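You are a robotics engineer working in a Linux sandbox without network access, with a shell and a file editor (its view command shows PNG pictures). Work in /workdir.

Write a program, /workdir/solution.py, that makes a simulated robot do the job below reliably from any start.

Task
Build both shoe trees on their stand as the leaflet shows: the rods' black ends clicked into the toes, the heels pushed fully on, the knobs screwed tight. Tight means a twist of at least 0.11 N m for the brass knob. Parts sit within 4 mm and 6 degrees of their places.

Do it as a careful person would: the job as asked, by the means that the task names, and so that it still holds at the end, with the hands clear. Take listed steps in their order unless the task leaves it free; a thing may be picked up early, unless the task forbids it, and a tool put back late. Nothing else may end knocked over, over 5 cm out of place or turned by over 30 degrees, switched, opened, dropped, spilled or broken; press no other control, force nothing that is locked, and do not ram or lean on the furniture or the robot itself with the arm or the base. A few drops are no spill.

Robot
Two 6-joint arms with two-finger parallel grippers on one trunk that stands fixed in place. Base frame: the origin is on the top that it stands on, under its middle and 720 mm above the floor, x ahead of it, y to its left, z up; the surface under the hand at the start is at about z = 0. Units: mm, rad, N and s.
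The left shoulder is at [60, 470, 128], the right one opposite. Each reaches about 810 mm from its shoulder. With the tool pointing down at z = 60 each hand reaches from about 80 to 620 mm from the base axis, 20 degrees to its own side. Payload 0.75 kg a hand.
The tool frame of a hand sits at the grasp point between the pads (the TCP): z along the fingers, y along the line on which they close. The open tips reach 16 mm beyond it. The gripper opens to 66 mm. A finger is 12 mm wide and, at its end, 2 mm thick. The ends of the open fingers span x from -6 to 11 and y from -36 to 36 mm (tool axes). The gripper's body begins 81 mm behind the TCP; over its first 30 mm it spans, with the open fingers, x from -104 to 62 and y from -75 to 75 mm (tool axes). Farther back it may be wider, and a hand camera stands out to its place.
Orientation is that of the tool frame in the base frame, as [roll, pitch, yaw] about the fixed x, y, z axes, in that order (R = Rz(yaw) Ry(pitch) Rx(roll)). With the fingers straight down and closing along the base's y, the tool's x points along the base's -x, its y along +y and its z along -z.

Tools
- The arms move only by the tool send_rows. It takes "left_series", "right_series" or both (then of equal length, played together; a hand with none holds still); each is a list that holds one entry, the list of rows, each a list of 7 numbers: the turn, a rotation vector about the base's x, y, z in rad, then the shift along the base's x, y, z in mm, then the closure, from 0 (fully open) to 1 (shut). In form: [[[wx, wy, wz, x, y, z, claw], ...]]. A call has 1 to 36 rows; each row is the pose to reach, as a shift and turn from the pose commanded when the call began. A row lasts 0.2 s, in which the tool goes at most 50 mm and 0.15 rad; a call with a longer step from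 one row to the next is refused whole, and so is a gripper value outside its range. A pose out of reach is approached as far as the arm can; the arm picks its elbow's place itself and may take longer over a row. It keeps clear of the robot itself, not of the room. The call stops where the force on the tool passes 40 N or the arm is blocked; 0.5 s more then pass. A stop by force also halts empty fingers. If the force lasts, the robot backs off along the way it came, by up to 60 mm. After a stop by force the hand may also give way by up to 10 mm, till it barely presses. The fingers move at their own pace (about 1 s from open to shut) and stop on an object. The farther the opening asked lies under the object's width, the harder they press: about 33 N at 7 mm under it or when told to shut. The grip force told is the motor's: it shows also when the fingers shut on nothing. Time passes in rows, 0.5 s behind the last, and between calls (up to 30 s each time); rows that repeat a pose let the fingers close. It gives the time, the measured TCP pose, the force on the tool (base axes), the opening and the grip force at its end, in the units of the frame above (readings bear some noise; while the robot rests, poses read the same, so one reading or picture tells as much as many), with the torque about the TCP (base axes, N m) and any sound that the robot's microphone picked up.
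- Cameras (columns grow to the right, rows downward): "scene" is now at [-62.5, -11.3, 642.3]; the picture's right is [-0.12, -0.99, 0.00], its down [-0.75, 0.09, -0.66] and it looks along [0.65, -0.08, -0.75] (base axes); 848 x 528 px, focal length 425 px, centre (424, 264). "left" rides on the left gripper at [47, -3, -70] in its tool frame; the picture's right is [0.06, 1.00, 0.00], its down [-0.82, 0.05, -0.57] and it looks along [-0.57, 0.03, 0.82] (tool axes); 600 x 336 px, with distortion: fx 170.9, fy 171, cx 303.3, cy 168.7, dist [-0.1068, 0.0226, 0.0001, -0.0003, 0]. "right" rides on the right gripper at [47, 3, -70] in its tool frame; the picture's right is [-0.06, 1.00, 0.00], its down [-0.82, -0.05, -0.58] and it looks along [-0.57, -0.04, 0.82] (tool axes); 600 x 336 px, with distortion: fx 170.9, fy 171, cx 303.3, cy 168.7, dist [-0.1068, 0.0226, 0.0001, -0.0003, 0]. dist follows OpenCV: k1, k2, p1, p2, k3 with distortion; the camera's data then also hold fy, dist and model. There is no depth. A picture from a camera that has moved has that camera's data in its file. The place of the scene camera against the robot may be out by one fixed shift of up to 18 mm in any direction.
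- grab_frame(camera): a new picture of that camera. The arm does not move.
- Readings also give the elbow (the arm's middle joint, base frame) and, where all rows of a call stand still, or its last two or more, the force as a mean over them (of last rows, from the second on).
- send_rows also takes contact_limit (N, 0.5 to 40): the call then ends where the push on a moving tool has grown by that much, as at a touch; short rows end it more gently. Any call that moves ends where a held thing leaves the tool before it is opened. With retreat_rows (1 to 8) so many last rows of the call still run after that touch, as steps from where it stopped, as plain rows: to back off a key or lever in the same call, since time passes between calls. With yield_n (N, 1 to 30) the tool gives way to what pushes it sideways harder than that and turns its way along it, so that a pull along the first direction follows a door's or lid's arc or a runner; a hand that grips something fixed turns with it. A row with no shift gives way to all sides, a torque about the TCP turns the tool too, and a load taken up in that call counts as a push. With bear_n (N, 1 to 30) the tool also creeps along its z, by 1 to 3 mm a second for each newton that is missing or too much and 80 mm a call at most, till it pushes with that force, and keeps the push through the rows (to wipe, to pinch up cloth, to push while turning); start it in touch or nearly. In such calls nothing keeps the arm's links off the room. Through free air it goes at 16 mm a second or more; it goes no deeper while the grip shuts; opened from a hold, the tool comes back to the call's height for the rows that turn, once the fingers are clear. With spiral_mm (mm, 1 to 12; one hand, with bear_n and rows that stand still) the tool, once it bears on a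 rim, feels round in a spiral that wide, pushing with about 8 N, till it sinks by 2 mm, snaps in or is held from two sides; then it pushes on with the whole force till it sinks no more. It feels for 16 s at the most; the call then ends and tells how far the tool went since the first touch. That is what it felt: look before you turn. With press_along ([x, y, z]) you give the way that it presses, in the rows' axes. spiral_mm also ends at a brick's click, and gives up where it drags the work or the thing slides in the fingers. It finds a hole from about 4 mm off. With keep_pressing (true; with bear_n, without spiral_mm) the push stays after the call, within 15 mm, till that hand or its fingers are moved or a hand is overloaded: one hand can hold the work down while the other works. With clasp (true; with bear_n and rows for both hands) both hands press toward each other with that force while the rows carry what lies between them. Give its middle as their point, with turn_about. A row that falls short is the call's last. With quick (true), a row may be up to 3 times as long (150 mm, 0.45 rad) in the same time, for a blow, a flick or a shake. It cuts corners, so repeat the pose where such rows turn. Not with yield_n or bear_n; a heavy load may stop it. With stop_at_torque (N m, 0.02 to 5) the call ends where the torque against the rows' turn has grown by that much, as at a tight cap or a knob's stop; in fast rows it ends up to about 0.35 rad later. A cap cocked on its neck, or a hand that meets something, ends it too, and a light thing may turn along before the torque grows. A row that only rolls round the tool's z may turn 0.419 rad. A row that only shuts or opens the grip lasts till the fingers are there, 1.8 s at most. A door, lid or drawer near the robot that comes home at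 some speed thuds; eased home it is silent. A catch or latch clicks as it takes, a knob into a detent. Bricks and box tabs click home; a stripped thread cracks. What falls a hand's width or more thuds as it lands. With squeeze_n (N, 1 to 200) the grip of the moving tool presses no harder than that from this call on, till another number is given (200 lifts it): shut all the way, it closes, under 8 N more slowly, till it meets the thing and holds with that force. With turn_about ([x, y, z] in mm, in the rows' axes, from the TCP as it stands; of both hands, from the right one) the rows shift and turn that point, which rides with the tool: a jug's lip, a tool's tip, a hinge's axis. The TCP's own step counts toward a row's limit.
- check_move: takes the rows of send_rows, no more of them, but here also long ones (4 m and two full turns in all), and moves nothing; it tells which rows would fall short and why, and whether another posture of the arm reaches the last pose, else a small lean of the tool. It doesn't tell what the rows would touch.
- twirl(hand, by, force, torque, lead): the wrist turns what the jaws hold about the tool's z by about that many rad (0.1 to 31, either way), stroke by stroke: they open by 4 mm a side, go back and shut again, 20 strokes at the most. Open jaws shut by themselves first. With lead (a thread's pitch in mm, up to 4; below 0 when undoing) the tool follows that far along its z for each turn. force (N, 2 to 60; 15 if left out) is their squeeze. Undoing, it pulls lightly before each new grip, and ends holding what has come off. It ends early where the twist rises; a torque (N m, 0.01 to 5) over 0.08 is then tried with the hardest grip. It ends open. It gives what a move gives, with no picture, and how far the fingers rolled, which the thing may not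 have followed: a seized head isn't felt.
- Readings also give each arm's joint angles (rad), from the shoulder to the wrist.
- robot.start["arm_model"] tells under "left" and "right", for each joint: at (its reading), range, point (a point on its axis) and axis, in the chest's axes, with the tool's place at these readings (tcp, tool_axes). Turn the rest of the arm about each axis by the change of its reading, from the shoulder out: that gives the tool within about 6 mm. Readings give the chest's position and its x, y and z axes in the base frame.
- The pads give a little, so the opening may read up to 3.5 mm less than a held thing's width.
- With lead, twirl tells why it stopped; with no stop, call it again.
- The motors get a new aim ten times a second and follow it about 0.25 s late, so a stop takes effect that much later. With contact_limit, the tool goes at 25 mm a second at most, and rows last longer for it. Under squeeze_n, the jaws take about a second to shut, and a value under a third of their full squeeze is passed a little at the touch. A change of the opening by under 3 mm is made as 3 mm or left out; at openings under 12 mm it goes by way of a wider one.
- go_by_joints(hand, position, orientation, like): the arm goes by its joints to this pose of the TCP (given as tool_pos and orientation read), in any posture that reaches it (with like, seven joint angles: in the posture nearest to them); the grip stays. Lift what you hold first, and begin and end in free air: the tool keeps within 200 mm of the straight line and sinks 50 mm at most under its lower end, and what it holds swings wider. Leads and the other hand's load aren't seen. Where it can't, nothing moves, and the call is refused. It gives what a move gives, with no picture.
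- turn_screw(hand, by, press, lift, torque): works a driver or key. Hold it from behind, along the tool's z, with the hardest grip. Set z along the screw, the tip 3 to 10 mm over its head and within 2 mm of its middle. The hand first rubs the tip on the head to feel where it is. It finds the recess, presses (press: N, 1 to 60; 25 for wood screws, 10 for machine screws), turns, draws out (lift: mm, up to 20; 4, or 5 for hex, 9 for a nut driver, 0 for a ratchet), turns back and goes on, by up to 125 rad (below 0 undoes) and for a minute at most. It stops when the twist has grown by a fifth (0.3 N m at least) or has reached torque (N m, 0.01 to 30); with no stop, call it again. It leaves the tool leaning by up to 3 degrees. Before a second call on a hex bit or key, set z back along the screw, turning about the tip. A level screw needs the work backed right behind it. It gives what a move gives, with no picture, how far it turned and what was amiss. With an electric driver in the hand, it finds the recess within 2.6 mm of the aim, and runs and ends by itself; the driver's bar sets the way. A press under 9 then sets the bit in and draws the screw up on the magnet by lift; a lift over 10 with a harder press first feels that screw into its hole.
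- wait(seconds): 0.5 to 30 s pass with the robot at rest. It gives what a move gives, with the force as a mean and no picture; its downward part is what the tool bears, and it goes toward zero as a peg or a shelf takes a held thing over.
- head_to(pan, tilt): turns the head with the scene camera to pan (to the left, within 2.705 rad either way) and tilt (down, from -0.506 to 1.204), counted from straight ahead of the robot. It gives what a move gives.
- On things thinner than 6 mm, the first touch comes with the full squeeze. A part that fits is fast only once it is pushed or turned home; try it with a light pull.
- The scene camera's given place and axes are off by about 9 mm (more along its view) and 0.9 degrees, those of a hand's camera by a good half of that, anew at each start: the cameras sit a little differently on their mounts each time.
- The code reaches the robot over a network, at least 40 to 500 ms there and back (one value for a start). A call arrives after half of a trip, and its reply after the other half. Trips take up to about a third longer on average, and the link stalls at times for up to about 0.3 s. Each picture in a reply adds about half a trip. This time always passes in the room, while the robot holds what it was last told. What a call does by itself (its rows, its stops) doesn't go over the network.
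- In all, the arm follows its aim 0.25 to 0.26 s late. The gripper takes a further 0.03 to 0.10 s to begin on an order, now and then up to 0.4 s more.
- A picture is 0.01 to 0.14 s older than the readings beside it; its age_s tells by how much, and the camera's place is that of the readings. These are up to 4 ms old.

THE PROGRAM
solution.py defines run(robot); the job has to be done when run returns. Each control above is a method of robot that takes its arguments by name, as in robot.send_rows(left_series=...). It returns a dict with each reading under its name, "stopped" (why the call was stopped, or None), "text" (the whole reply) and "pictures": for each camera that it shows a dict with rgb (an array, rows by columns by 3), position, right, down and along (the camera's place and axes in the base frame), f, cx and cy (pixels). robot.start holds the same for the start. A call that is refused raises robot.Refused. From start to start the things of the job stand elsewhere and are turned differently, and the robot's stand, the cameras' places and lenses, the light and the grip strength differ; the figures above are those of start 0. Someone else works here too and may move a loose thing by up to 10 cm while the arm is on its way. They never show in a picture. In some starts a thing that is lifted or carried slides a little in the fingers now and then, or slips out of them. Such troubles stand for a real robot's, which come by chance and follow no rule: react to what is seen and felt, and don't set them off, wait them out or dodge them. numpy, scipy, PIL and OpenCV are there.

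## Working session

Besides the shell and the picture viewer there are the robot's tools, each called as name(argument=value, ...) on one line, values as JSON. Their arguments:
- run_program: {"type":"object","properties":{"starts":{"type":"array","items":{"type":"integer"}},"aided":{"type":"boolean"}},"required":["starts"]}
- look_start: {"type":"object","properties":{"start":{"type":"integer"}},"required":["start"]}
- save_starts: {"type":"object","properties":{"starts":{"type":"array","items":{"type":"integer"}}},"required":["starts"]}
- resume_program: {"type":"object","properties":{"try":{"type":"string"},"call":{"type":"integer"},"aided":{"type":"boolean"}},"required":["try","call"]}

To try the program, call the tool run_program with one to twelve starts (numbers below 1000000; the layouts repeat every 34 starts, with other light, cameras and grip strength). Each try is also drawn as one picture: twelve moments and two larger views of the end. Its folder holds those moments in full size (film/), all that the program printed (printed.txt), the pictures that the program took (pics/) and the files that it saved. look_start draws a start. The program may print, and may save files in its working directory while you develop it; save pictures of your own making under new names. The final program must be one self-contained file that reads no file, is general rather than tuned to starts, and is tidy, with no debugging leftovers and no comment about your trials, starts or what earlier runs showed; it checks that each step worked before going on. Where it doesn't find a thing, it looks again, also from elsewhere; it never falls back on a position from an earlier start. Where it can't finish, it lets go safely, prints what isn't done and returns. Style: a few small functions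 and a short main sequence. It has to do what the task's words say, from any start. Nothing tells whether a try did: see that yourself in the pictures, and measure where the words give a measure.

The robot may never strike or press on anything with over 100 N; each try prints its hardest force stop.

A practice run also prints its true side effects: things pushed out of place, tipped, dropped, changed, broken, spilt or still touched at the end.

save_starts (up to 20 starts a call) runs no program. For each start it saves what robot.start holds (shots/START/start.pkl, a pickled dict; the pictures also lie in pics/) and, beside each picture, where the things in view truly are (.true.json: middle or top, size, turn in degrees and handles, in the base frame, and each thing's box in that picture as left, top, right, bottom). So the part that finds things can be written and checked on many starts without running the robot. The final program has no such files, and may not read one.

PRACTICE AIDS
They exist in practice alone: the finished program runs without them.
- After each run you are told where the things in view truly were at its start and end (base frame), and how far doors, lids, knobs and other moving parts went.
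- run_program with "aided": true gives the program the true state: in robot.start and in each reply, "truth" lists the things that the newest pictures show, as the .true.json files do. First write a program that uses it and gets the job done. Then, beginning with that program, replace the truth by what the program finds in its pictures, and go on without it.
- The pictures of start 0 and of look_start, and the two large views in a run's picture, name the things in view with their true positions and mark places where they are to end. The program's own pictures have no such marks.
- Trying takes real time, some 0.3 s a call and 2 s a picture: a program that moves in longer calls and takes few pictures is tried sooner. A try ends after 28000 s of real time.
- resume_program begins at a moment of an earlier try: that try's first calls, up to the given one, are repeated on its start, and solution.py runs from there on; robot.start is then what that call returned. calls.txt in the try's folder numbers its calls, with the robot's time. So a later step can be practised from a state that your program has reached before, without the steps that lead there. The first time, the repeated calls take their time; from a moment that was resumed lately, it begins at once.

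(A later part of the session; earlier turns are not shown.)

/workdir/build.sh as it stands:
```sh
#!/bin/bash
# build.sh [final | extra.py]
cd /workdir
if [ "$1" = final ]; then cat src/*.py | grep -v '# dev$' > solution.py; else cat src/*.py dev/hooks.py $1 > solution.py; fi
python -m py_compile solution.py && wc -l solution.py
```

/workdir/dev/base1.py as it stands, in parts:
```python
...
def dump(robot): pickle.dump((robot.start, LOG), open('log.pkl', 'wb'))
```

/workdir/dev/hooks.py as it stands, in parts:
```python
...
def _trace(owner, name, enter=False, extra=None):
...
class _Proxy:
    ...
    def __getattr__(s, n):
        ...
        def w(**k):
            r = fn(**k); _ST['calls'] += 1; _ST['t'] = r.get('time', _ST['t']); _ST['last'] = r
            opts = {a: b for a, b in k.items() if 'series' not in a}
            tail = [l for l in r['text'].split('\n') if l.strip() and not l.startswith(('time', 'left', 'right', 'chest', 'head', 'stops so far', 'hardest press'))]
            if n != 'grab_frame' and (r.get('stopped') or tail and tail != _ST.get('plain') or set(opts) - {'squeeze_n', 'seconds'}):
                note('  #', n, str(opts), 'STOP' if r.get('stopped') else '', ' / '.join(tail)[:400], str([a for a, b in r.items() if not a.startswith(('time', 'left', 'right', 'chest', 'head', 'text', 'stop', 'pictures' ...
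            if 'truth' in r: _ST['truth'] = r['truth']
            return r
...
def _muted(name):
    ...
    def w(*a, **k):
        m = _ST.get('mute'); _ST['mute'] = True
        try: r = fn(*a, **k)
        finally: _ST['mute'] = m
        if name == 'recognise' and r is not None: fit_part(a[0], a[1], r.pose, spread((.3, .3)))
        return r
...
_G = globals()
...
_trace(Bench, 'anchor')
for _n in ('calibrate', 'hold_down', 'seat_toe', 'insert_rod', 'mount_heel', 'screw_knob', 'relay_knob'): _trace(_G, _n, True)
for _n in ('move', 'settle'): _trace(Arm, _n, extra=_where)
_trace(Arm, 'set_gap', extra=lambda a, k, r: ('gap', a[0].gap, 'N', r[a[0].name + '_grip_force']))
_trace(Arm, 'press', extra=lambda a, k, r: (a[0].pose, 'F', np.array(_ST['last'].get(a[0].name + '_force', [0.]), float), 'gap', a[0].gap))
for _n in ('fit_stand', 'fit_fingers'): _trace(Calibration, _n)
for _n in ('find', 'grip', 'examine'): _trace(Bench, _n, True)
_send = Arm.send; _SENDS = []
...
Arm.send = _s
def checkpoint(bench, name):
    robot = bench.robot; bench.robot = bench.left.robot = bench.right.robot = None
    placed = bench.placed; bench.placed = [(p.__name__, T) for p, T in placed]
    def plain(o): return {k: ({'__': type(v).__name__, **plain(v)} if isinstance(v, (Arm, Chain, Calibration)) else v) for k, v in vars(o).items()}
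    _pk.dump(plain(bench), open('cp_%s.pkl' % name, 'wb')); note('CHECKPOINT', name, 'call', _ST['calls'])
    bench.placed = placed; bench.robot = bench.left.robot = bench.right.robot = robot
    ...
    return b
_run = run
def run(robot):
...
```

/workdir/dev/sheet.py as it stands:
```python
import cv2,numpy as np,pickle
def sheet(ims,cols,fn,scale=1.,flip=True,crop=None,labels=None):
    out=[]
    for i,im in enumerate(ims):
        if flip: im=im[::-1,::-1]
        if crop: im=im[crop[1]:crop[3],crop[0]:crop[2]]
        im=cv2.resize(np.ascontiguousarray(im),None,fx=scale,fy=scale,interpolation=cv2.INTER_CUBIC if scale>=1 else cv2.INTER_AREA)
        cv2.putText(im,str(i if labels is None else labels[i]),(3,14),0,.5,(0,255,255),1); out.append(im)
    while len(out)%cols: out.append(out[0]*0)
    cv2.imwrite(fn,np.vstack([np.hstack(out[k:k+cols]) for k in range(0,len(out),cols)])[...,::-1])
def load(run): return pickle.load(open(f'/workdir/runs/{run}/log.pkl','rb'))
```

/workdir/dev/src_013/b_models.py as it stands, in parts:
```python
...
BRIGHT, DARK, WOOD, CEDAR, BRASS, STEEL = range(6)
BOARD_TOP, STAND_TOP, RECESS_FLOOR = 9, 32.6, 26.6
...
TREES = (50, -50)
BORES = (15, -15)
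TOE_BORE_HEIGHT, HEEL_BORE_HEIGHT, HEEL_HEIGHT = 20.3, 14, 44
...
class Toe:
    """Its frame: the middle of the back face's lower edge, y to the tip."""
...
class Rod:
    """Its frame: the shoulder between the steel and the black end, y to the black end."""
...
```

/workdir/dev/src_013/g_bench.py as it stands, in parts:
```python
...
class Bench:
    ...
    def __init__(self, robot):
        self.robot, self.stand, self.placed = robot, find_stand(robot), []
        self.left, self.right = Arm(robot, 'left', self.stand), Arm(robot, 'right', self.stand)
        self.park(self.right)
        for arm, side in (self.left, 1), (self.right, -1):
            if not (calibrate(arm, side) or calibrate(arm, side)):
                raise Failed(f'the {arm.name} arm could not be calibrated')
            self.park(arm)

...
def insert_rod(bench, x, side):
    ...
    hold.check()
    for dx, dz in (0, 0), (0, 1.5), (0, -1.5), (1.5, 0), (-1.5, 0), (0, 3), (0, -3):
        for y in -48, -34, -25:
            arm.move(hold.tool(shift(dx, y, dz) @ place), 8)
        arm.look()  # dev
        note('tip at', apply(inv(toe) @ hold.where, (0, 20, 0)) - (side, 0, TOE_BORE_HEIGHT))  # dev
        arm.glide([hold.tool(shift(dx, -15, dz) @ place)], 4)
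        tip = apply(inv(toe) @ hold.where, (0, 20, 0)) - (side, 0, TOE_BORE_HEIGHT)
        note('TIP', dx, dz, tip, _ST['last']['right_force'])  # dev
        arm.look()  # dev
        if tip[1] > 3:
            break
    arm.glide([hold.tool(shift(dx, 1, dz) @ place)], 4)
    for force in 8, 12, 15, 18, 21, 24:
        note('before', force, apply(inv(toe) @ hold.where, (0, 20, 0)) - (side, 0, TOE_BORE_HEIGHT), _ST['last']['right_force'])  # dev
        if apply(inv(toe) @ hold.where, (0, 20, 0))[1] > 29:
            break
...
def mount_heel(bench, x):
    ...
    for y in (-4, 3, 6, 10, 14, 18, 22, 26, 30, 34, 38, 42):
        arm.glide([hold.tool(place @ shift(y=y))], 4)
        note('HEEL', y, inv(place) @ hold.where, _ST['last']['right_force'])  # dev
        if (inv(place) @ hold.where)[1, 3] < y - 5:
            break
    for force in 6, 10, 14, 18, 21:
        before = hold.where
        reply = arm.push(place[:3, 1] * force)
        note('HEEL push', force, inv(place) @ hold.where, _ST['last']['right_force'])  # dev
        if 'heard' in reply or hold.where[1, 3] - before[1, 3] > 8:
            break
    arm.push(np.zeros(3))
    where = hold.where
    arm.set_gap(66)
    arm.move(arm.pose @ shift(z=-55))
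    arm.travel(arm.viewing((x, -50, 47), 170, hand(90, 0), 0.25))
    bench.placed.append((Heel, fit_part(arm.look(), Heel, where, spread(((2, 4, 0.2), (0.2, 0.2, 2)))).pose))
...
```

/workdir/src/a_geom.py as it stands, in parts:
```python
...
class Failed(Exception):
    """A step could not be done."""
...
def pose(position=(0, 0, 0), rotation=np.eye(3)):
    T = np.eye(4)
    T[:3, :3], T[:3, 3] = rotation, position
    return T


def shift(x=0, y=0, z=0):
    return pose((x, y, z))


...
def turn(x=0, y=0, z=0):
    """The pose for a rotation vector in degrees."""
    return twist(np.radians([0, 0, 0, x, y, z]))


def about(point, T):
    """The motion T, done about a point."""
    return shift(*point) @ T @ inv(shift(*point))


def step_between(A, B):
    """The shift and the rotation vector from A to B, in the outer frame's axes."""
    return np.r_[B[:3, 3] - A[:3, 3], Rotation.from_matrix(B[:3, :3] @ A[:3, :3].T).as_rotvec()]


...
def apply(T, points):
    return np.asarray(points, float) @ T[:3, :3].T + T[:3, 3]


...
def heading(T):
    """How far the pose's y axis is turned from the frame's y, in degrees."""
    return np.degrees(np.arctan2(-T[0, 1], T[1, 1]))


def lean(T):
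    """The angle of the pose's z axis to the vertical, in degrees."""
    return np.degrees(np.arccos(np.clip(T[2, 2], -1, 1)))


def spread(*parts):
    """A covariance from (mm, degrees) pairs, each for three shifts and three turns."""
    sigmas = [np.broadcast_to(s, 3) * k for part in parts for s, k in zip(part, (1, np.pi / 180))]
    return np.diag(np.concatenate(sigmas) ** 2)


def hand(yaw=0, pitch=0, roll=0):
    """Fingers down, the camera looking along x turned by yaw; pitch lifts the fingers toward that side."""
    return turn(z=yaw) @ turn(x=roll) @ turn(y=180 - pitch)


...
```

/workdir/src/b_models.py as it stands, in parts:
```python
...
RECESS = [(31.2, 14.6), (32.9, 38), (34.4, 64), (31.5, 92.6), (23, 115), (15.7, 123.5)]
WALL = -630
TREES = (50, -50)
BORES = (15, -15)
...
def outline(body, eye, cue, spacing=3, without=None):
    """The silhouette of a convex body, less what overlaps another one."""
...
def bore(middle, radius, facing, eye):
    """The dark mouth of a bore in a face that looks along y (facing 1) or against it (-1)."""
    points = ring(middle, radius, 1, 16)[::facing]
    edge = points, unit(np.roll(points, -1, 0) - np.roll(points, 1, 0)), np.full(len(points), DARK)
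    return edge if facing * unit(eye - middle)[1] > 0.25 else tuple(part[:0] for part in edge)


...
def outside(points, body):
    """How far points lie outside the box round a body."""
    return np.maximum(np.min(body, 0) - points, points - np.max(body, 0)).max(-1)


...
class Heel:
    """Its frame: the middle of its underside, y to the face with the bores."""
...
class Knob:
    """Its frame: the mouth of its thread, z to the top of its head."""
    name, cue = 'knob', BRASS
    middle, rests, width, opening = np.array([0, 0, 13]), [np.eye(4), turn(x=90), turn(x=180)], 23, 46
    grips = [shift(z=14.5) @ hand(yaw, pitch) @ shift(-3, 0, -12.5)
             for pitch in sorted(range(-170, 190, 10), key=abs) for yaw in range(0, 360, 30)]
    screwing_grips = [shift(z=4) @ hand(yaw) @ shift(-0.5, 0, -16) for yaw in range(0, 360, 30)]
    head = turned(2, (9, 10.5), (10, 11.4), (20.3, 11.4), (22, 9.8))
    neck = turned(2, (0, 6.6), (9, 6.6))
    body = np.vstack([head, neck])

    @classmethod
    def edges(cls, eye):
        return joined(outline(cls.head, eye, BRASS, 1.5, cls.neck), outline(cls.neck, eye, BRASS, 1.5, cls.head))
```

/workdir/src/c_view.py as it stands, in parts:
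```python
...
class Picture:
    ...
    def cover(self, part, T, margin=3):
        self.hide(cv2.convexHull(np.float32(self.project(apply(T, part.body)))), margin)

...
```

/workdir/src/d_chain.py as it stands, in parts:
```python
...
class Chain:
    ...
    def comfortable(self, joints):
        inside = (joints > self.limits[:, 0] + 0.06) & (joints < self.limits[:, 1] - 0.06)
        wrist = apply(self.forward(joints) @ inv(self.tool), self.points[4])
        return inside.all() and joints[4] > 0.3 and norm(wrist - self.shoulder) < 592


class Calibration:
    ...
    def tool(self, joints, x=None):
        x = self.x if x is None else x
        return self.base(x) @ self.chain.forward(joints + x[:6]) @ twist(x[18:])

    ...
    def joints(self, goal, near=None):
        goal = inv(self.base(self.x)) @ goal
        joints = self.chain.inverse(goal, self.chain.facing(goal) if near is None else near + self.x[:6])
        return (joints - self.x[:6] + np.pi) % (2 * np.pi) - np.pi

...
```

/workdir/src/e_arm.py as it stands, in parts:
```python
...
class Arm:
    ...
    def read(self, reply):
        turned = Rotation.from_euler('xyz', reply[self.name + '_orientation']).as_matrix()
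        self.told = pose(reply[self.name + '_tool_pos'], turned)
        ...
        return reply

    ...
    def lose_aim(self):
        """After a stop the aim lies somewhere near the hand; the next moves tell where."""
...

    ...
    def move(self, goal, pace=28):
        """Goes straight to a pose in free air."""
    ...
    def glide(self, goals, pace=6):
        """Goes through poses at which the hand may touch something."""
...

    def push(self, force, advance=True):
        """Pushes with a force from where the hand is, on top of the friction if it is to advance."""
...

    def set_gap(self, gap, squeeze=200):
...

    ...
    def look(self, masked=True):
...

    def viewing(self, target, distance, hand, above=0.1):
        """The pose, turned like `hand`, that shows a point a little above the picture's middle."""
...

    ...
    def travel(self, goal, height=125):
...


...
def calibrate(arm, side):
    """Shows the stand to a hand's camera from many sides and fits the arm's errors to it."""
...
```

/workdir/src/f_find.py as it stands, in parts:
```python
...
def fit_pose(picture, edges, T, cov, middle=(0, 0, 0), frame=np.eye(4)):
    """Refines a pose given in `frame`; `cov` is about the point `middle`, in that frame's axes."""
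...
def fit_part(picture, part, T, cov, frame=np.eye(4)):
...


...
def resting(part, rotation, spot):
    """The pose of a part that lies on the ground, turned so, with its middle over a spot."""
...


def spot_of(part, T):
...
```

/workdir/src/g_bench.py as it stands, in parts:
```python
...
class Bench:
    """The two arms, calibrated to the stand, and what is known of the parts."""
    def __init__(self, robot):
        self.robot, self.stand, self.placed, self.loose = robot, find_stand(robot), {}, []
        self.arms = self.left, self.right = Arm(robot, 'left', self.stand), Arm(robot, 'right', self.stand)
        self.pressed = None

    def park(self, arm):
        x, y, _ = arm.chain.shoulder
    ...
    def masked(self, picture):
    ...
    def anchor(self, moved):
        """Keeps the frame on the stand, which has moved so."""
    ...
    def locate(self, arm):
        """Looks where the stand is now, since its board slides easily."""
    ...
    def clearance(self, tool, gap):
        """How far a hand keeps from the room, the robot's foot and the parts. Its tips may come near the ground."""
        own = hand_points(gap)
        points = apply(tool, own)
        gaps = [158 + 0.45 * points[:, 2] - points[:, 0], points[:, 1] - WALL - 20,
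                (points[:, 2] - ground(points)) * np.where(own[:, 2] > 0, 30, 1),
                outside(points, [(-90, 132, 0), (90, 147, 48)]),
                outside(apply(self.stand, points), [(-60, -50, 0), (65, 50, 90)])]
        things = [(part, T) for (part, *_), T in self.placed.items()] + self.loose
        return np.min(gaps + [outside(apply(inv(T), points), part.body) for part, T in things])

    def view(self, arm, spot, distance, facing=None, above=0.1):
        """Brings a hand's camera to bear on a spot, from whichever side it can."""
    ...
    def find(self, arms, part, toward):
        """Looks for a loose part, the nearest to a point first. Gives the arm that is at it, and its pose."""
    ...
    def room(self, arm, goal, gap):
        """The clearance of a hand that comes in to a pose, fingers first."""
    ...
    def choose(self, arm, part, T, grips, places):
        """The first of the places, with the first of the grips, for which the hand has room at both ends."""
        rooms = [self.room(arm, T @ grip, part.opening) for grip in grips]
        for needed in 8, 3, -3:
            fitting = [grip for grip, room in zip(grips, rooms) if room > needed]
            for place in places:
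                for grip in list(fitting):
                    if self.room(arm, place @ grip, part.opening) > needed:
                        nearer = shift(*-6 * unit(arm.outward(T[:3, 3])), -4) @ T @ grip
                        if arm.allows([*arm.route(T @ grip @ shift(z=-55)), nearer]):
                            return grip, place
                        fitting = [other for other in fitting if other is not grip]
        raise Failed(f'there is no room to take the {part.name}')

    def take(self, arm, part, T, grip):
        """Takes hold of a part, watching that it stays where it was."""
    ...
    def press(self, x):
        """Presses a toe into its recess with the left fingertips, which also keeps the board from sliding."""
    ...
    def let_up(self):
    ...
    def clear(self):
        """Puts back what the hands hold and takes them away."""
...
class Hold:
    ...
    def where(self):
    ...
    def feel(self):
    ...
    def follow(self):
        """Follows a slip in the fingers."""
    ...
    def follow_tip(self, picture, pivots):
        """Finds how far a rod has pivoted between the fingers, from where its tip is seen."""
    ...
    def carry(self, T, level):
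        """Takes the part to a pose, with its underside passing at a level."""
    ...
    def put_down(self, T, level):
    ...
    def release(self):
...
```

```bash
cd /workdir; cat > src/h_steps.py <<'E'


# ---------------------------------------------------------------- the steps

def seat_toe(bench, x):
    """Slides a toe into its recess, nose first."""
    place = shift(x, TOE_BACK, RECESS_FLOOR)
    bench.locate(bench.left)
    arm, T = bench.find([bench.left], Toe, (x, 200, 0))
    hold = bench.take(arm, Toe, T, bench.choose(arm, Toe, T, Toe.grips, [place])[0])
    nose_down = place @ about((0, 110, 0), turn(x=-7))
    hold.carry(shift(0, -9, 36) @ nose_down, 64)
    hold.follow()
    for z in 18, 10:
        arm.move(hold.tool(shift(0, -9, z) @ nose_down), 8)
    hold.follow()
    arm.glide([hold.tool(T) for T in (shift(0, -9, 2) @ nose_down, shift(0, 2, 2) @ nose_down, shift(0, 2, 0.5) @ place)])
    arm.push(np.array([0, 0, -3]))
    note('toe at', hold.where)  # dev
    hold.feel()
    if hold.where[2, 3] > RECESS_FLOOR + 3.5:
        raise Failed('the toe did not sink into its recess')
    hold.release()
    bench.view(arm, spot_of(Toe, place), 170, -90)
    fit = fit_part(bench.masked(arm.look()), SeatedToe, place, spread((2, 2)))
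    note('TOE', fit)  # dev
    bench.placed[Toe, x] = place


def see_toe(bench, x):
    arm = bench.right
    arm.set_gap(66)
    arm.travel(arm.viewing((x, TOE_BACK, 47), 130, hand(90, 15), 0.05), 100)
    picture = arm.look()
    for (part, *_), T in bench.placed.items():
        if part is Rod:
            picture.cover(part, T, 1)
    cov = spread(((2, 2, 0.2), (0.2, 0.2, 1)))
    fits = [fit_part(picture, SeatedToe, shift(x, TOE_BACK + y, RECESS_FLOOR), cov) for y in (-3, 1)]
    fit = max(fits, key=lambda fit: fit.count)
    if fit.share < 0.5:
        raise Failed('the toe is not seen in its recess')
    return fit.pose


def peck(hold, place, aside):
    """Aims a rod's tip at the bore by sight and feels whether it goes in. Gives the bore's pose, or None."""
    arm = hold.arm
    hold.follow_tip(arm.look(), range(-15, 16, 3))
    for y in -58, -48:
        arm.move(hold.tool(shift(y=y) @ place), 8)
    picture = arm.look()
    hold.follow_tip(picture, [0])
    mouth = fit_pose(picture, lambda eye: bore(np.zeros(3), 3.6, -1, eye), place, spread(((2, 0.1, 2), 0.01)))
    note('mouth', mouth)  # dev
    truth('rod', hold.where, picture)  # dev
    place = shift(*aside) @ (mouth.pose if mouth.share > 0.7 else place)
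    for y in -36, -26:
        arm.move(hold.tool(shift(y=y) @ place), 8)
    note('tip at', apply(inv(place) @ hold.where, (0, 20, 0)))  # dev
    for y, least in (-15, -17.5), (-9, -12.5):
        arm.glide([hold.tool(shift(y=y) @ place)], 4)
        note('TIP', np.array(aside), apply(inv(place) @ hold.where, (0, 20, 0)), _ST['last']['right_force'])  # dev
        if (inv(place) @ hold.where)[1, 3] < least:
            arm.glide([hold.tool(shift(y=-36) @ place)], 8)
            return None
    return place


def click_home(hold, place):
    """Pushes ever harder on a rod that has entered its bore. Tells whether it clicked."""
    arm, snaps = hold.arm, hold.arm.snaps
    arm.glide([hold.tool(shift(y=1) @ place)], 4)
    for force in 8, 12, 15, 18, 21, 24, 24:
        note('before', force, apply(inv(place) @ hold.where, (0, 20, 0)), _ST['last']['right_force'])  # dev
        if arm.snaps > snaps or (inv(place) @ hold.where)[1, 3] > 7:
            break
        arm.push(place[:3, 1] * force)
    if arm.snaps == snaps:
        arm.glide([hold.tool(shift(y=-36) @ place)], 4)
    return arm.snaps > snaps


def insert_rod(bench, x, side):
    bench.press(x)
    place = see_toe(bench, x) @ shift(side, 0, TOE_BORE_HEIGHT) @ turn(y=-25)
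    arm, T = bench.find([bench.right], Rod, (x, -200, 0))
    hold = bench.take(arm, Rod, T, bench.choose(arm, Rod, T, Rod.grips, [T])[0])
    for dx, dz in (0, 0), (0, 0), (0, 1.2), (0, -1.2), (1.2, 0), (-1.2, 0):
        hold.carry(shift(0, -62, 18) @ place, 55)
        entered = peck(hold, place, (dx, 0, dz))
        if entered is not None and click_home(hold, entered):
            bench.placed[Rod, x, side] = place
            return hold.release()
    raise Failed('the rod did not click into the toe')


def see_heel(bench, T):
    """Looks at a tree from behind for its heel, which is near a pose. Gives the picture and the heel's pose."""
    arm = bench.right
    arm.set_gap(66)
    arm.travel(arm.viewing(apply(T, (0, 50, 15)), 180, hand(90, 0), 0.2))
    picture = arm.look()
    cov = spread(((3, 3, 0.2), (0.2, 0.2, 4)))
    fit = max((fit_part(picture, Heel, shift(y=y) @ T, cov) for y in (0, 5, -5)), key=lambda fit: fit.count)
    if fit.share < 0.45:
        raise Failed('the heel is not seen on the stand')
    return picture, fit.pose


def slide_on(hold, place):
    """Slides a heel along the stand onto the rods until it goes no farther. Tells whether it did."""
    for dx in 0, 0, 2, -2, 4, -4:
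        hold.arm.glide([hold.tool(place @ shift(dx, y)) for y in (-34, -27, -21, -14)], 4)
        note('HEEL', dx, inv(place) @ hold.where, _ST['last']['right_force'])  # dev
        if (inv(place) @ hold.where)[1, 3] > -17.5:
            hold.arm.glide([hold.tool(place @ shift(y=y)) for y in (-6, 4)], 4)
            for force in 6, 10, 14, 18:
                before = hold.where
                hold.arm.push(place[:3, 1] * force)
                note('HEEL push', force, inv(place) @ hold.where, _ST['last']['right_force'])  # dev
                if force > 6 and (inv(place) @ hold.where)[1, 3] > -3.5 and hold.where[1, 3] - before[1, 3] < 0.7:
                    return True
    hold.arm.glide([hold.tool(place @ shift(y=-36))], 4)
    return False


def take_heel(bench, T):
    """Takes a heel that stands on the stand by its sides, low down."""
    bench.loose = []
    hold = bench.take(bench.right, Heel, T, shift(0, 10, 12) @ hand(90, 25) @ shift(-3, 0, -16))
    hold.origin = None
    return hold


def mount_heel(bench, x):
    behind = shift(x, -118, STAND_TOP)
    bench.press(x)
    arm, T = bench.find([bench.right], Heel, spot_of(Heel, behind))
    if outside(T[:3, 3], [(x - 8, -128, 28), (x + 8, -75, 37)]) > 0 or norm(step_between(T, behind)[3:]) > 0.2:
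        bench.take(arm, Heel, T, bench.choose(arm, Heel, T, Heel.grips, [behind])[0]).put_down(behind, 72)
        T = behind
    picture, T = see_heel(bench, T)
    picture.cover(Heel, T)
    cov = spread(((1.5, 1.5, 0.2), (0.2, 0.2, 1)))
    toe = fit_part(picture, RoddedToe, shift(x, TOE_BACK - 1, RECESS_FLOOR), cov).pose
    place = toe @ shift(0, -TOE_TO_HEEL, STAND_TOP - RECESS_FLOOR + 0.3)
    hold = take_heel(bench, T)
    if not slide_on(hold, place):
        raise Failed('the heel did not go onto the rods')
    hold.release()
    picture, T = see_heel(bench, place)
    truth('heel', T, picture)  # dev
    if (inv(place) @ T)[1, 3] < -4:
        raise Failed('the heel is not fully on')
    bench.placed[Heel, x] = T


def fetch_knob(bench):
    """Hands a knob over by way of the table, standing it up on the way. Gives the right hand's hold."""
    relay = apply(inv(bench.stand), (165, 0, 0))
    for _ in range(6):
        arm, T = bench.find(list(bench.arms), Knob, relay)
        if arm is bench.right and lean(T) < 10 and any(bench.room(arm, T @ G, Knob.opening) > 3 for G in Knob.screwing_grips):
            checkpoint(bench, 'relay%d' % len(bench.placed), T=T)  # dev
            return bench.take(arm, Knob, T, bench.choose(arm, Knob, T, Knob.screwing_grips, [T])[0])
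        far = norm((spot_of(Knob, T) - relay)[:2]) > 60
        rests = [rest @ turn(z=spin) for rest in Knob.rests if lean(rest) < lean(T) + (45 if far else -45) or lean(rest) < 1
                 for spin in range(0, 360, 60 if lean(rest) == 90 else 360)]
        places = [resting(Knob, turn(z=yaw) @ rest, relay) for rest in rests for yaw in range(0, 360, 30)]
        grip, place = bench.choose(arm, Knob, T, Knob.grips, places)
        bench.take(arm, Knob, T, grip).put_down(place, 95 if far else 30)
    raise Failed('the knob could not be stood up')


def screw_knob(bench, x):
    hold = fetch_knob(bench)
    start_knob(bench, hold, x)


def start_knob(bench, hold, x):
    arm, heel = hold.arm, bench.placed[Heel, x]

    def above(height):
        return shift(*apply(heel, (0, 0, STUD_TOP + height))) @ hand(130) @ shift(*-hold.pose[:3, 3])

    arm.travel(above(40), 130)
    arm.move(above(28), 8)
    picture = arm.look()
    knob = fit_part(picture, Knob, hold.pose, spread(((2, 0.5, 0.5), (0.5, 1, 0.5))), picture.tool)
    truth('knob', picture.tool @ knob.pose, picture)  # dev
    hold.pose = knob.pose
    picture.cover(Knob, hold.where)
    heel = fit_part(picture, Heel, heel, spread(((2, 2, 0.2), (0.2, 0.2, 2)))).pose
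    truth('heel', heel, picture)  # dev
    stud = fit_pose(picture, lambda eye: outline(Heel.stud, eye, BRASS, 0.7), heel, spread(((1.5, 1.5, 0.1), 0.01)))
    note('stud', stud)  # dev
    heel = stud.pose if stud.share > 0.5 else heel
    for height in 16, 6:
        arm.move(above(height), 8)
    note('KNOB', inv(heel) @ hold.where)  # dev
    arm.glide([above(-4)], 4)
    for k in range(2):
        note('KNOB', inv(heel) @ hold.where, _ST['last']['right_force'])  # dev
        truth('knob', hold.where, arm.look())  # dev
        arm.push(np.array([0, 0, -4]))
    hold.origin = None
    checkpoint(bench, 'stud%d' % len(bench.placed), heel=heel, held=hold.pose)  # dev
    for k in range(4):
        arm.read(bench.robot.twirl(hand='right', by=6.3 * (k + 1), force=15, torque=0.2, lead=0.8))
        note('KNOB', inv(heel) @ hold.where, _ST['last']['right_force'], arm.gap)  # dev
        truth('knob', hold.where, arm.look())  # dev
    arm.lose_aim()
    hold.release()
    bench.placed[Knob, x] = heel @ shift(z=HEEL_HEIGHT)


def persist(bench, step, *args):
    """Does a step; after a mishap it clears the hands, looks for the stand and begins the step again."""
    for tries_left in range(4, -1, -1):
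        try:
            return step(bench, *args)
        except (Failed, bench.robot.Refused) as reason:
            note('MISHAP', str(reason))  # dev
            if not tries_left:
                raise
            bench.clear()
            bench.locate(bench.right)
            bench.park(bench.right)


def run(robot):
    bench = Bench(robot)
    bench.park(bench.right)
    for arm, side in (bench.left, 1), (bench.right, -1):
        if not (calibrate(arm, side) or calibrate(arm, side)):
            raise Failed(f'the {arm.name} arm could not be calibrated')
        bench.park(arm)
    checkpoint(bench, 'cal')  # dev
    for x in TREES:
        persist(bench, seat_toe, x)
    bench.locate(bench.left)
    checkpoint(bench, 'toes')  # dev
    for x in TREES:
        for side in BORES:
            persist(bench, insert_rod, x, side)
    bench.let_up()
    bench.locate(bench.right)
    checkpoint(bench, 'rods')  # dev
    for x in TREES:
        persist(bench, mount_heel, x)
    bench.clear()
    checkpoint(bench, 'heels')  # dev
    for x in TREES[:1]:
        persist(bench, screw_knob, x)
    bench.clear()
E
python - <<'E'
def sub(f,a,b,n=1):
    s=open(f).read(); assert a in s,(f,a); open(f,'w').write(s.replace(a,b,n))
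H='/workdir/dev/hooks.py'
sub(H,"fit_part(a[0], a[1], r.pose, spread((.3, .3)))","fit_part(a[0], a[1], r, spread((.3, .3)))")
sub(H,"('calibrate', 'hold_down', 'seat_toe', 'insert_rod', 'mount_heel', 'screw_knob', 'relay_knob')","('calibrate', 'seat_toe', 'insert_rod', 'mount_heel', 'screw_knob', 'fetch_knob', 'true_up')")
sub(H,"for _n in ('find', 'grip', 'examine'): _trace(Bench, _n, True)","for _n in ('find', 'take', 'examine', 'clear', 'press'): _trace(Bench, _n, True)\nfor _n in ('choose',): _trace(Bench, _n)")
sub(H,"_trace(Arm, 'press', extra","if 0: _trace(Arm, 'press', extra")
sub(H,"            r = fn(**k); _ST['calls'] += 1;","            r = fn(**k)\n            if n == 'check_move':\n                _ST['calls'] += 1\n                if 'short' in r['text']: note('  # check', r['text'][:110])\n                return r\n            _ST['calls'] += 1;")
s=open(H).read(); a=s.index('def checkpoint('); b=s.index('_run = run')
s=s[:a]+'''def _plain(o):
    if isinstance(o, (Bench, Arm, Chain, Calibration)): return {'__': type(o).__name__, **{k: _plain(v) for k, v in vars(o).items() if k not in ('robot', 'arms', 'hold')}}
    return o
def checkpoint(bench, name, **extra):
    d = _plain(bench); d['placed'] = {(k[0].__name__, *k[1:]): T for k, T in bench.placed.items()}; d['loose'] = []; d['extra'] = extra
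    _pk.dump(d, open('cp_%s.pkl' % name, 'wb')); note('CHECKPOINT', name, 'call', _ST['calls'])
def restore(robot, path):
    def build(d):
        o = object.__new__(_G[d['__']])
        for k, v in d.items(): setattr(o, k, build(v) if isinstance(v, dict) and '__' in v else v)
        return o
    b = build(_pk.load(open(path, 'rb'))); b.placed = {(_G[k[0]], *k[1:]): T for k, T in b.placed.items()}
    b.robot = b.left.robot = b.right.robot = robot; b.arms = b.left, b.right; b.left.hold = b.right.hold = None
    return b
def truth(kind, T, picture=None):
    things = _ST.get('truth')
    if not things: return
    things = things['things'] if isinstance(things, dict) else things
    stand = [t for t in things if t['name'] == 'shoe tree stand']
    if stand: _ST['stand'] = stand[0]
    stand = _ST.get('stand'); S = inv(shift(*stand['centre'][:2]) @ turn(z=(stand['yaw'] + 45) % 90 - 45))
    mine = apply(T, dict(rod=(0, -38, 0), heel=(0, 0, 26), knob=(0, 0, 11), toe=(0, 57.5, 26))[kind])
    near = sorted(((norm(apply(S, t['centre']) - mine), k) for k, t in enumerate(things) if kind in t['name']))
    if near:
        t = things[near[0][1]]; note('TRUTH', kind, 'true', apply(S, t['centre']), 'mine-true', mine - apply(S, t['centre']), 'yaw', t.get('yaw'), 'tilt', t.get('tilt'), 'stand', str(stand['centre']), stand['yaw'], T)
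'''+s[b:]
open(H,'w').write(s)
E
./build.sh; cd dev; cat > t21.py <<'E'
from core import *
import json,time
def note(*a): pass
class R:
    def check_move(s,**k): return {'text':''}
d=pickle.load(open('/workdir/runs/013_start0/cp_rods.pkl','rb'))
def build(d,cls):
    o=object.__new__(cls)
    for k,v in d.items(): setattr(o,k,build(v,globals()[v['__']]) if isinstance(v,dict) and '__' in v else v)
    return o
for n in range(34):
    b=build(d,Bench); b.arms=b.left,b.right; b.placed={}; b.loose=[]
    items=json.load(open(glob.glob(f'/workdir/shots/{n}/pics/*scene*.true.json')[0]))['things']
    sy=[t for t in items if 'stand' in t['name']][0]['centre'][1]; b.anchor(shift(y=sy+25))
    for a in b.arms: a.robot=R(); a.closure=0
    out=[];t0=time.time()
    for kind,part,arm in (('heel',Heel,b.right),('knob',Knob,b.left)):
        L=[t for t in items if kind in t['name']]
        for t in L:
            spot=np.array(t['centre'])-(345,sy,0); b.loose=[(part,resting(part,np.eye(4),np.array(o['centre'])-(345,sy,0))) for o in L if o is not t]
            if part is Heel: T=resting(part,turn(z=t['yaw']+90),spot); places=[shift(-50,-118,STAND_TOP)]
            else:
                T=resting(part,turn(z=t['yaw'])@turn(x=t['tilt']),spot); relay=np.array([-180,-sy,0])
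                rests=[rest@turn(z=spin) for rest in Knob.rests if lean(rest)<lean(T)+45 for spin in range(0,360,60 if lean(rest)==90 else 360)]
                places=[resting(Knob,turn(z=yaw)@rest,relay) for rest in rests for yaw in range(0,360,30)]
            try:
                g,p=b.choose(arm,part,T,part.grips,places); out.append('%s l%.0f/%.0f room%.0f place%.0f'%(kind[0],180-lean(T@g),180-lean(p@g),b.room(arm,T@g,part.opening),lean(p)))
            except Failed as e: out.append('FAIL '+kind)
    print(n,' | '.join(out),'%.1fs'%(time.time()-t0))
E
python t21.py
```

```text
1551 solution.py
0 h l0/0 room34 place0 | h l0/0 room23 place0 | k l0/0 room32 place0 | k l20/20 room13 place0 8.6s
1 h l0/0 room12 place0 | h l0/0 room19 place0 | k l0/0 room32 place0 | k l0/0 room23 place0 8.4s
2 h l0/0 room34 place0 | h l0/0 room43 place0 | k l0/0 room27 place0 | k l0/0 room30 place0 7.4s
3 h l0/0 room43 place0 | h l0/0 room34 place0 | k l0/0 room16 place0 | k l20/20 room12 place0 8.3s
4 h l0/0 room43 place0 | h l0/0 room43 place0 | k l0/0 room32 place0 | k l0/0 room32 place0 7.7s
5 h l0/0 room43 place0 | h l0/0 room22 place0 | k l0/0 room23 place0 | k l0/0 room10 place0 8.3s
6 h l0/0 room43 place0 | h l0/0 room43 place0 | k l0/0 room32 place0 | k l0/0 room23 place0 8.5s
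7 h l0/0 room43 place0 | h l0/0 room43 place0 | k l0/0 room9 place0 | k l0/0 room32 place0 7.3s
8 h l0/0 room43 place0 | h l0/0 room34 place0 | k l0/0 room32 place0 | k l0/0 room23 place0 8.5s
9 h l0/0 room34 place0 | h l0/0 room43 place0 | k l0/0 room32 place0 | k l0/0 room8 place0 7.2s
10 h l0/0 room34 place0 | h l0/0 room36 place0 | k l0/0 room32 place0 | k l0/0 room17 place0 7.0s
11 h l0/0 room43 place0 | h l0/0 room34 place0 | k l0/0 room32 place0 | FAIL knob 6.1s
12 h l0/0 room34 place0 | h l0/0 room34 place0 | k l0/0 room32 place0 | k l0/0 room32 place0 7.5s
13 h l0/0 room31 place0 | h l0/0 room34 place0 | k l0/0 room32 place0 | k l10/10 room11 place0 8.2s
14 h l0/0 room43 place0 | h l0/0 room13 place0 | k l0/0 room32 place0 | k l0/0 room32 place0 7.3s
15 h l0/0 room33 place0 | h l0/0 room19 place0 | k l0/0 room32 place0 | k l0/0 room32 place0 7.9s
16 h l0/0 room34 place0 | h l0/0 room34 place0 | k l0/0 room23 place0 | k l20/20 room20 place90 5.4s
17 h l0/0 room43 place0 | h l0/0 room43 place0 | k l0/0 room23 place0 | k l10/10 room13 place0 8.9s
18 h l0/0 room43 place0 | h l0/0 room43 place0 | k l10/10 room16 place0 | k l0/0 room23 place0 8.8s
19 h l0/0 room31 place0 | h l0/0 room43 place0 | k l0/0 room32 place0 | k l10/10 room23 place0 7.1s
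20 h l0/0 room34 place0 | h l0/0 room43 place0 | k l0/0 room14 place0 | k l0/0 room32 place0 9.0s
21 h l0/0 room31 place0 | h l0/0 room34 place0 | k l0/0 room32 place0 | k l10/10 room8 place0 7.9s
22 h l0/0 room29 place0 | h l0/0 room43 place0 | k l10/10 room15 place0 | k l0/0 room32 place0 8.7s
23 h l0/0 room34 place0 | h l0/0 room34 place0 | k l0/0 room23 place0 | k l0/0 room23 place0 7.9s
24 h l0/0 room43 place0 | h l0/0 room43 place0 | k l0/0 room32 place0 | k l0/0 room23 place0 8.7s
25 h l10/10 room41 place0 | h l0/0 room43 place0 | k l10/10 room9 place0 | k l0/0 room32 place0 8.9s
26 h l0/0 room34 place0 | h l0/0 room43 place0 | k l0/0 room32 place0 | k l20/20 room12 place0 8.1s
27 h l0/0 room43 place0 | h l0/0 room34 place0 | k l10/10 room11 place0 | FAIL knob 9.4s
28 h l0/0 room43 place0 | h l0/0 room34 place0 | k l30/30 room18 place180 | k l0/0 room32 place0 16.1s
29 h l0/0 room43 place0 | h l0/0 room34 place0 | k l0/0 room18 place0 | k l0/0 room32 place0 14.4s
30 h l0/0 room41 place0 | h l0/0 room43 place0 | k l0/0 room32 place0 | k l0/0 room23 place0 13.5s
31 h l0/0 room43 place0 | h l0/0 room34 place0 | k l10/10 room29 place0 | k l0/0 room32 place0 13.9s
32 h l0/0 room43 place0 | h l0/0 room35 place0 | k l20/20 room25 place90 | k l0/0 room32 place0 9.0s
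33 h l0/0 room23 place0 | h l0/0 room30 place0 | k l0/0 room32 place0 | k l0/0 room15 place0 11.5s
```

```bash
cd /workdir/dev; python - <<'E'
from core import *
import json
ims=[];lab=[]
for n in (11,27,25,21,18,22):
    items=json.load(open(glob.glob(f'/workdir/shots/{n}/pics/*scene*.true.json')[0]))['things']
    k=max([t for t in items if 'knob' in t['name']],key=lambda t:t['centre'][0])
    if n in (11,27): print(k,[ {a:b for a,b in t.items() if a!='box'} for t in items if t['name']=='leaflet' and t['centre'][1]>0])
    s=pickle.load(open(f'/workdir/shots/{n}/start.pkl','rb')); rgb=s['pictures']['scene']['rgb']
    c=np.int32([(k['box'][0]+k['box'][2])/2,(k['box'][1]+k['box'][3])/2])
    ims.append(cv2.resize(rgb[c[1]-45:c[1]+25,c[0]-50:c[0]+50],None,fx=4,fy=4,interpolation=cv2.INTER_CUBIC)); lab.append(str(n))
sheet(ims,3,'/workdir/v/a.png',flip=False,labels=lab)
print(sorted({(t['centre'][0],t['yaw']) for n in range(34) for t in json.load(open(glob.glob(f'/workdir/shots/{n}/pics/*scene*.true.json')[0]))['things'] if t['name']=='leaflet'}))
E
```

```text
{'name': 'brass knob', 'centre': [505.0, 176.0, 11.0], 'size': [23.0, 23.0, 22.0], 'yaw': 94.0, 'tilt': 90, 'foot_top_z': [-5.0, 28.0], 'box': [288, 143, 300, 157]} [{'name': 'leaflet', 'centre': [619.0, 360.0, 133.0], 'size': [420.0, 193.0, 265.0], 'yaw': -90.0, 'tilt': 0, 'foot_top_z': [0.0, 265.0]}]
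{'name': 'brass knob', 'centre': [502.0, 90.0, 11.0], 'size': [23.0, 23.0, 22.0], 'yaw': 161.0, 'tilt': 0, 'foot_top_z': [0.0, 23.0], 'box': [348, 175, 360, 188]} [{'name': 'leaflet', 'centre': [619.0, 360.0, 133.0], 'size': [420.0, 193.0, 265.0], 'yaw': -90.0, 'tilt': 0, 'foot_top_z': [0.0, 265.0]}]
[(605.0, -91.0), (605.0, -90.0), (607.0, -90.0), (608.0, -91.0), (608.0, -90.0), (609.0, -89.0), (609.0, -88.0), (610.0, -89.0), (611.0, -91.0), (612.0, -92.0), (612.0, -89.0), (613.0, -92.0), (613.0, -89.0), (614.0, -92.0), (615.0, -91.0), (615.0, -88.0), (616.0, -91.0), (616.0, -90.0), (616.0, -89.0), (618.0, -89.0), (619.0, -91.0), (619.0, -90.0), (620.0, -90.0), (620.0, -89.0)]
```

View /workdir/v/a.png

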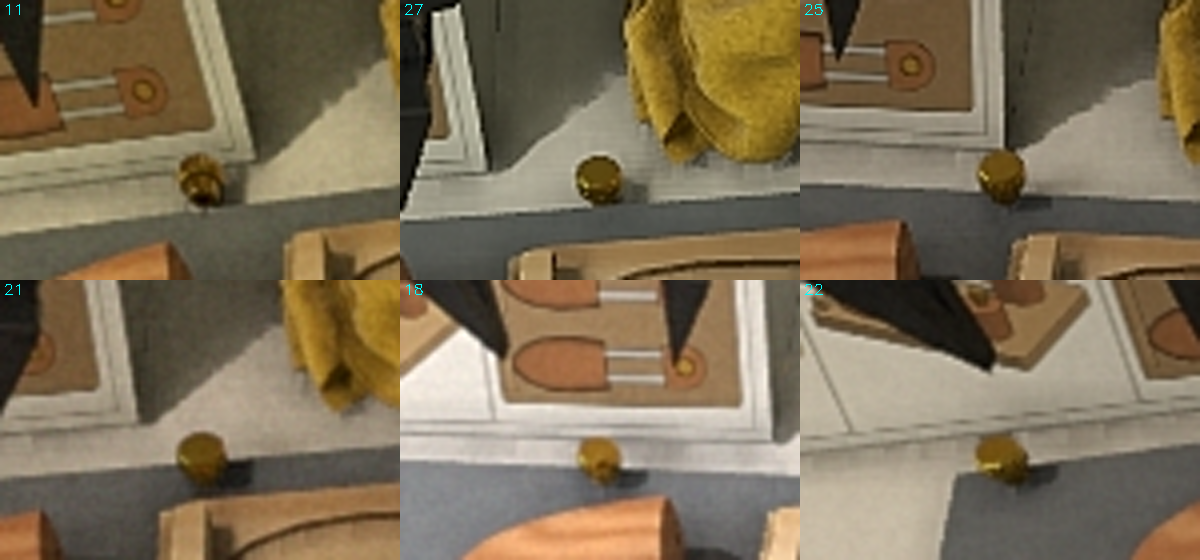

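```bash
cd /workdir; python - <<'E'
def sub(f,a,b,n=1):
    s=open(f).read(); assert a in s,(f,a); open(f,'w').write(s.replace(a,b,n))
G='src/g_bench.py'
sub(G,"        self.pressed = None\n\n    def park","        self.pressed, self.back = None, LEAFLETS\n\n    def park")
sub(G,"gaps = [158 + 0.45","gaps = [self.back + 0.45")
sub(G,'''        rooms = [self.room(''','''        self.back = max(self.back, apply(T, part.body)[:, 0].max() + 2)
        rooms = [self.room(''')
B='src/b_models.py'
sub(B,"WALL = -630\n","WALL, LEAFLETS = -630, 158\n")
sub(B,'''    screwing_grips =''','''    grips += [shift(z=11) @ turn(y=90) @ hand(yaw, pitch) @ shift(-3, 0, -12.5)
              for pitch in range(0, 360, 15) for yaw in (90, -90)]
    screwing_grips =''')
E
cd dev; cat > t22.py <<'E'
exec(open('t21.py').read().split('for n in range(34)')[0])
for sy,spot,yaw,tilt,name in [(-25,(160,201,0),94,90,'left'),(-25,(160,201,0),4,90,'left'),(-25,(157,115,0),0,0,'left'),(25,(-104,456,0),0,180,'left')]+[(sy,(-180,-sy,0),yaw,tilt,'right') for sy in (-25,) for yaw in (0,30,60,90,135,180,270) for tilt in (90,)]+[(-25,(-180,25,0),0,180,'right')]:
    b=build(d,Bench); b.arms=b.left,b.right; b.placed={}; b.loose=[]; b.back=158; b.anchor(shift(y=sy+25))
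    for a in b.arms: a.robot=R(); a.closure=0
    arm=getattr(b,name); part=Knob; t0=time.time(); spot=np.array(spot,float)
    T=resting(part,turn(z=yaw)@turn(x=tilt),spot); relay=np.array([-180,-sy,0]); far=name=='left'
    rests = [rest @ turn(z=spin) for rest in Knob.rests if lean(rest) < lean(T) + (45 if far else -45) or lean(rest) < 1 for spin in range(0, 360, 60 if lean(rest) == 90 else 360)]
    places=[resting(Knob,turn(z=yaw)@rest,relay) for rest in rests for yaw in range(0,360,30)]
    try:
        g,p=b.choose(arm,part,T,part.grips,places); print(spot,yaw,tilt,'lean %.0f/%.0f room %.0f/%.0f place%.0f'%(180-lean(T@g),180-lean(p@g),b.room(arm,T@g,46),b.room(arm,p@g,46),lean(p)),g[2,1].round(),arm.calibration.joints(T@g),arm.calibration.joints(p@g),'%.1fs'%(time.time()-t0))
    except Failed as e: print(spot,yaw,tilt,'FAIL')
E
python t22.py
```

```text
[160. 201.   0.] 94 90 lean 40/40 room 8/10 place90 0.0 [ 0.74  0.51  1.72 -0.89  0.63  1.56] [ 1.1   0.41  1.91  1.09  0.68 -1.77] 1.6s
[160. 201.   0.] 4 90 lean 15/15 room 11/20 place90 1.0 [ 0.63  0.59  1.42 -0.15  0.95 -2.31] [ 1.36  0.76  1.11  0.01  1.53 -0.18] 2.1s
[157. 115.   0.] 0 0 lean 20/20 room 13/18 place0 0.0 [ 0.78  0.73  1.18 -0.23  1.01 -2.21] [ 1.36  0.84  0.98 -0.01  1.68 -0.18] 5.3s
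[-104.  456.    0.] 0 180 lean 30/30 room 18/9 place180 0.0 [-0.58 -0.07  2.57  0.58  1.02 -2.5 ] [ 1.27  0.34  1.96  0.46  0.37 -0.62] 8.7s
[-180.   25.    0.] 0 90 FAIL
[-180.   25.    0.] 30 90 FAIL
[-180.   25.    0.] 60 90 FAIL
[-180.   25.    0.] 90 90 FAIL
[-180.   25.    0.] 135 90 FAIL
[-180.   25.    0.] 180 90 FAIL
[-180.   25.    0.] 270 90 FAIL
[-180.   25.    0.] 0 180 FAIL
```

```bash
cd /workdir; python - <<'E'
s=open('src/h_steps.py').read()
a=s.index('def fetch_knob'); b=s.index('def screw_knob')
s=s[:a]+'''def plan_knob(bench, arm, T):
    """The grip and the place for a knob's next move: upright to where both arms reach, or else one turn nearer to upright."""
    if lean(T) < 20:
        spots, choices = [apply(inv(bench.stand), (165, 0, 0))], [[0]]
    else:
        side = np.sign(arm.chain.shoulder[1])
        spots = [np.array([x, side * y, 0]) for x, y in ((-20, 330), (20, 290), (-70, 290))]
        spots = [spot for spot in spots if all(norm((spot_of(*other) - spot)[:2]) > 50 for other in bench.loose)]
        choices = [[0], [90]] if lean(T) < 135 else [[90], [180]]
    for tilt, in choices:
        rests = [turn(z=yaw) @ turn(x=tilt) @ turn(z=spin)
                 for yaw in range(0, 360, 30) for spin in (range(0, 360, 60) if tilt == 90 else [0])]
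        with suppress(Failed):
            return bench.choose(arm, Knob, T, Knob.grips, [resting(Knob, rest, spot) for spot in spots for rest in rests])
    raise Failed('there is no room to take the knob')


def fetch_knob(bench):
    """Hands a knob over by way of the table, standing it up first if need be. Gives the right hand's hold."""
    for _ in range(6):
        arm, T = bench.find(list(bench.arms), Knob, bench.last_knob)
        if arm is bench.right and lean(T) < 10 and any(bench.room(arm, T @ G, Knob.opening) > 3 for G in Knob.screwing_grips):
            checkpoint(bench, 'relay%d' % len(bench.placed), T=T)  # dev
            return bench.take(arm, Knob, T, bench.choose(arm, Knob, T, Knob.screwing_grips, [T])[0])
        grip, place = plan_knob(bench, arm, T)
        bench.take(arm, Knob, T, grip).put_down(place, 95 if lean(T) < 20 else 50)
        bench.last_knob = place[:3, 3]
    raise Failed('the knob could not be stood up')


'''+s[b:]
s=s.replace("bench.find(list(bench.arms), Knob, bench.last_knob)","bench.find(list(bench.arms), Knob, spot)").replace("        bench.last_knob = place[:3, 3]\n","        spot = place[:3, 3]\n").replace('''hold."""
    for _ in range(6):''','''hold."""
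    spot = np.zeros(3)
    for _ in range(6):''')
s=s.replace("[[0]]\n","[0]\n").replace("[[0], [90]] if lean(T) < 135 else [[90], [180]]","(0, 90) if lean(T) < 135 else (90, 180)").replace("for tilt, in choices","for tilt in choices").replace('choices','tilts')
open('src/h_steps.py','w').write(s)
E
cd dev; cat > t22.py <<'E'
exec(open('t21.py').read().split('for n in range(34)')[0])
for sy,spot,yaw,tilt,name in [(-25,(160,201,0),94,90,'left'),(25,(-104,456,0),0,180,'left')]+[(sy,(-20,330,0),yaw,tilt,'left') for sy in (-25,25) for yaw in range(0,360,60) for tilt in (90,)]+[(25,(-20,330,0),0,180,'left'),(-25,(-20,-330,0),0,90,'right')]:
    b=build(d,Bench); b.arms=b.left,b.right; b.placed={}; b.loose=[]; b.back=158; b.anchor(shift(y=sy+25))
    for a in b.arms: a.robot=R(); a.closure=0
    arm=getattr(b,name); part=Knob; t0=time.time(); spot=np.array(spot,float)
    T=resting(part,turn(z=yaw)@turn(x=tilt),spot)
    try:
        g,p=plan_knob(b,arm,T); print(spot,yaw,tilt,'lean %.0f/%.0f room %.0f/%.0f place%.0f h%.0f'%(180-lean(T@g),180-lean(p@g),b.room(arm,T@g,46),b.room(arm,p@g,46),lean(p),heading(p@turn(x=-lean(p)))),arm.calibration.joints(T@g).round(1),arm.calibration.joints(p@g).round(1),'%.1fs'%(time.time()-t0))
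    except Failed as e: print(spot,yaw,tilt,'FAIL')
E
python t22.py
```

```text
[160. 201.   0.] 94 90 lean 40/40 room 8/19 place90 h-0 [ 0.7  0.5  1.7 -0.9  0.6  1.6] [ 0.1  0.1  2.4  1.1  0.9 -2.2] 1.9s
[-104.  456.    0.] 0 180 lean 40/50 room 10/16 place90 h0 [-0.3  0.2  2.2  0.2  1.4  0.2] [-0.2  0.2  2.4  1.1  1.1 -2.5] 2.5s
[-20. 330.   0.] 0 90 lean 50/40 room 10/20 place0 h-0 [ 0.9  0.5  1.8 -0.4  1.6  2.7] [0.1 0.1 2.4 1.1 0.9 0.9] 0.8s
[-20. 330.   0.] 60 90 lean 40/50 room 14/19 place0 h-0 [0.5 0.5 1.6 0.1 1.7 0. ] [-0.   0.2  2.4  1.2  1.  -2.4] 0.7s
[-20. 330.   0.] 120 90 lean 50/40 room 10/20 place0 h-0 [ 0.2  0.5  1.8  0.6  1.6 -2.6] [0.1 0.1 2.4 1.1 0.9 0.9] 0.8s
[-20. 330.   0.] 180 90 lean 50/40 room 16/20 place0 h-0 [-0.   0.2  2.4  1.2  1.  -2.5] [0.1 0.1 2.4 1.1 0.9 0.9] 0.8s
[-20. 330.   0.] 240 90 lean 20/20 room 25/25 place90 h-0 [ 0.5 -0.1  2.5  0.   0.4  0.1] [ 0.7  0.2  2.  -0.2  1.1  2.4] 1.2s
[-20. 330.   0.] 300 90 lean 50/40 room 10/20 place0 h-0 [ 1.1  0.2  2.4 -1.1  1.   2.5] [0.1 0.1 2.4 1.1 0.9 0.9] 0.8s
[-20. 330.   0.] 0 90 lean 50/40 room 10/20 place0 h-0 [ 0.8  0.4  2.  -0.5  1.5  2.6] [-0.1  0.1  2.4  1.   1.   0.8] 0.9s
[-20. 330.   0.] 60 90 lean 40/50 room 14/19 place0 h-0 [ 0.4  0.5  1.7  0.   1.6 -0.1] [-0.2  0.2  2.4  1.1  1.1 -2.5] 1.0s
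[-20. 330.   0.] 120 90 lean 50/40 room 10/20 place0 h-0 [ 0.1  0.5  1.9  0.5  1.6 -2.7] [-0.1  0.1  2.4  1.   1.   0.8] 1.1s
[-20. 330.   0.] 180 90 lean 50/40 room 16/20 place0 h-0 [-0.2  0.2  2.4  1.1  1.1 -2.5] [-0.1  0.1  2.4  1.   1.   0.8] 1.3s
[-20. 330.   0.] 240 90 lean 50/40 room 10/20 place0 h-0 [ 0.2 -0.2  2.9  2.7  0.5 -2.9] [-0.1  0.1  2.4  1.   1.   0.8] 0.8s
[-20. 330.   0.] 300 90 lean 50/40 room 10/20 place0 h-0 [ 1.   0.1  2.5 -1.2  1.   2.5] [-0.1  0.1  2.4  1.   1.   0.8] 1.1s
[-20. 330.   0.] 0 180 lean 40/50 room 10/16 place90 h-0 [ 0.7  0.3  2.  -0.4  1.3 -0.5] [-0.2  0.2  2.4  1.1  1.1 -2.5] 2.7s
[ -20. -330.    0.] 0 90 lean 50/40 room 16/17 place0 h-0 [-0.2  0.2  2.4  1.1  1.1 -2.4] [ 0.7  0.3  2.  -0.5  1.4 -0.5] 0.8s
```

```bash
cd /workdir; sed -i 's/return inside.all() and joints\[4\] > 0.3 and/return inside.all() and abs(joints[3]) < 1.7 and joints[4] > 0.3 and/' src/d_chain.py; ./build.sh; python -m pyflakes solution.py 2>/dev/null | head
```

```text
1568 solution.py
```

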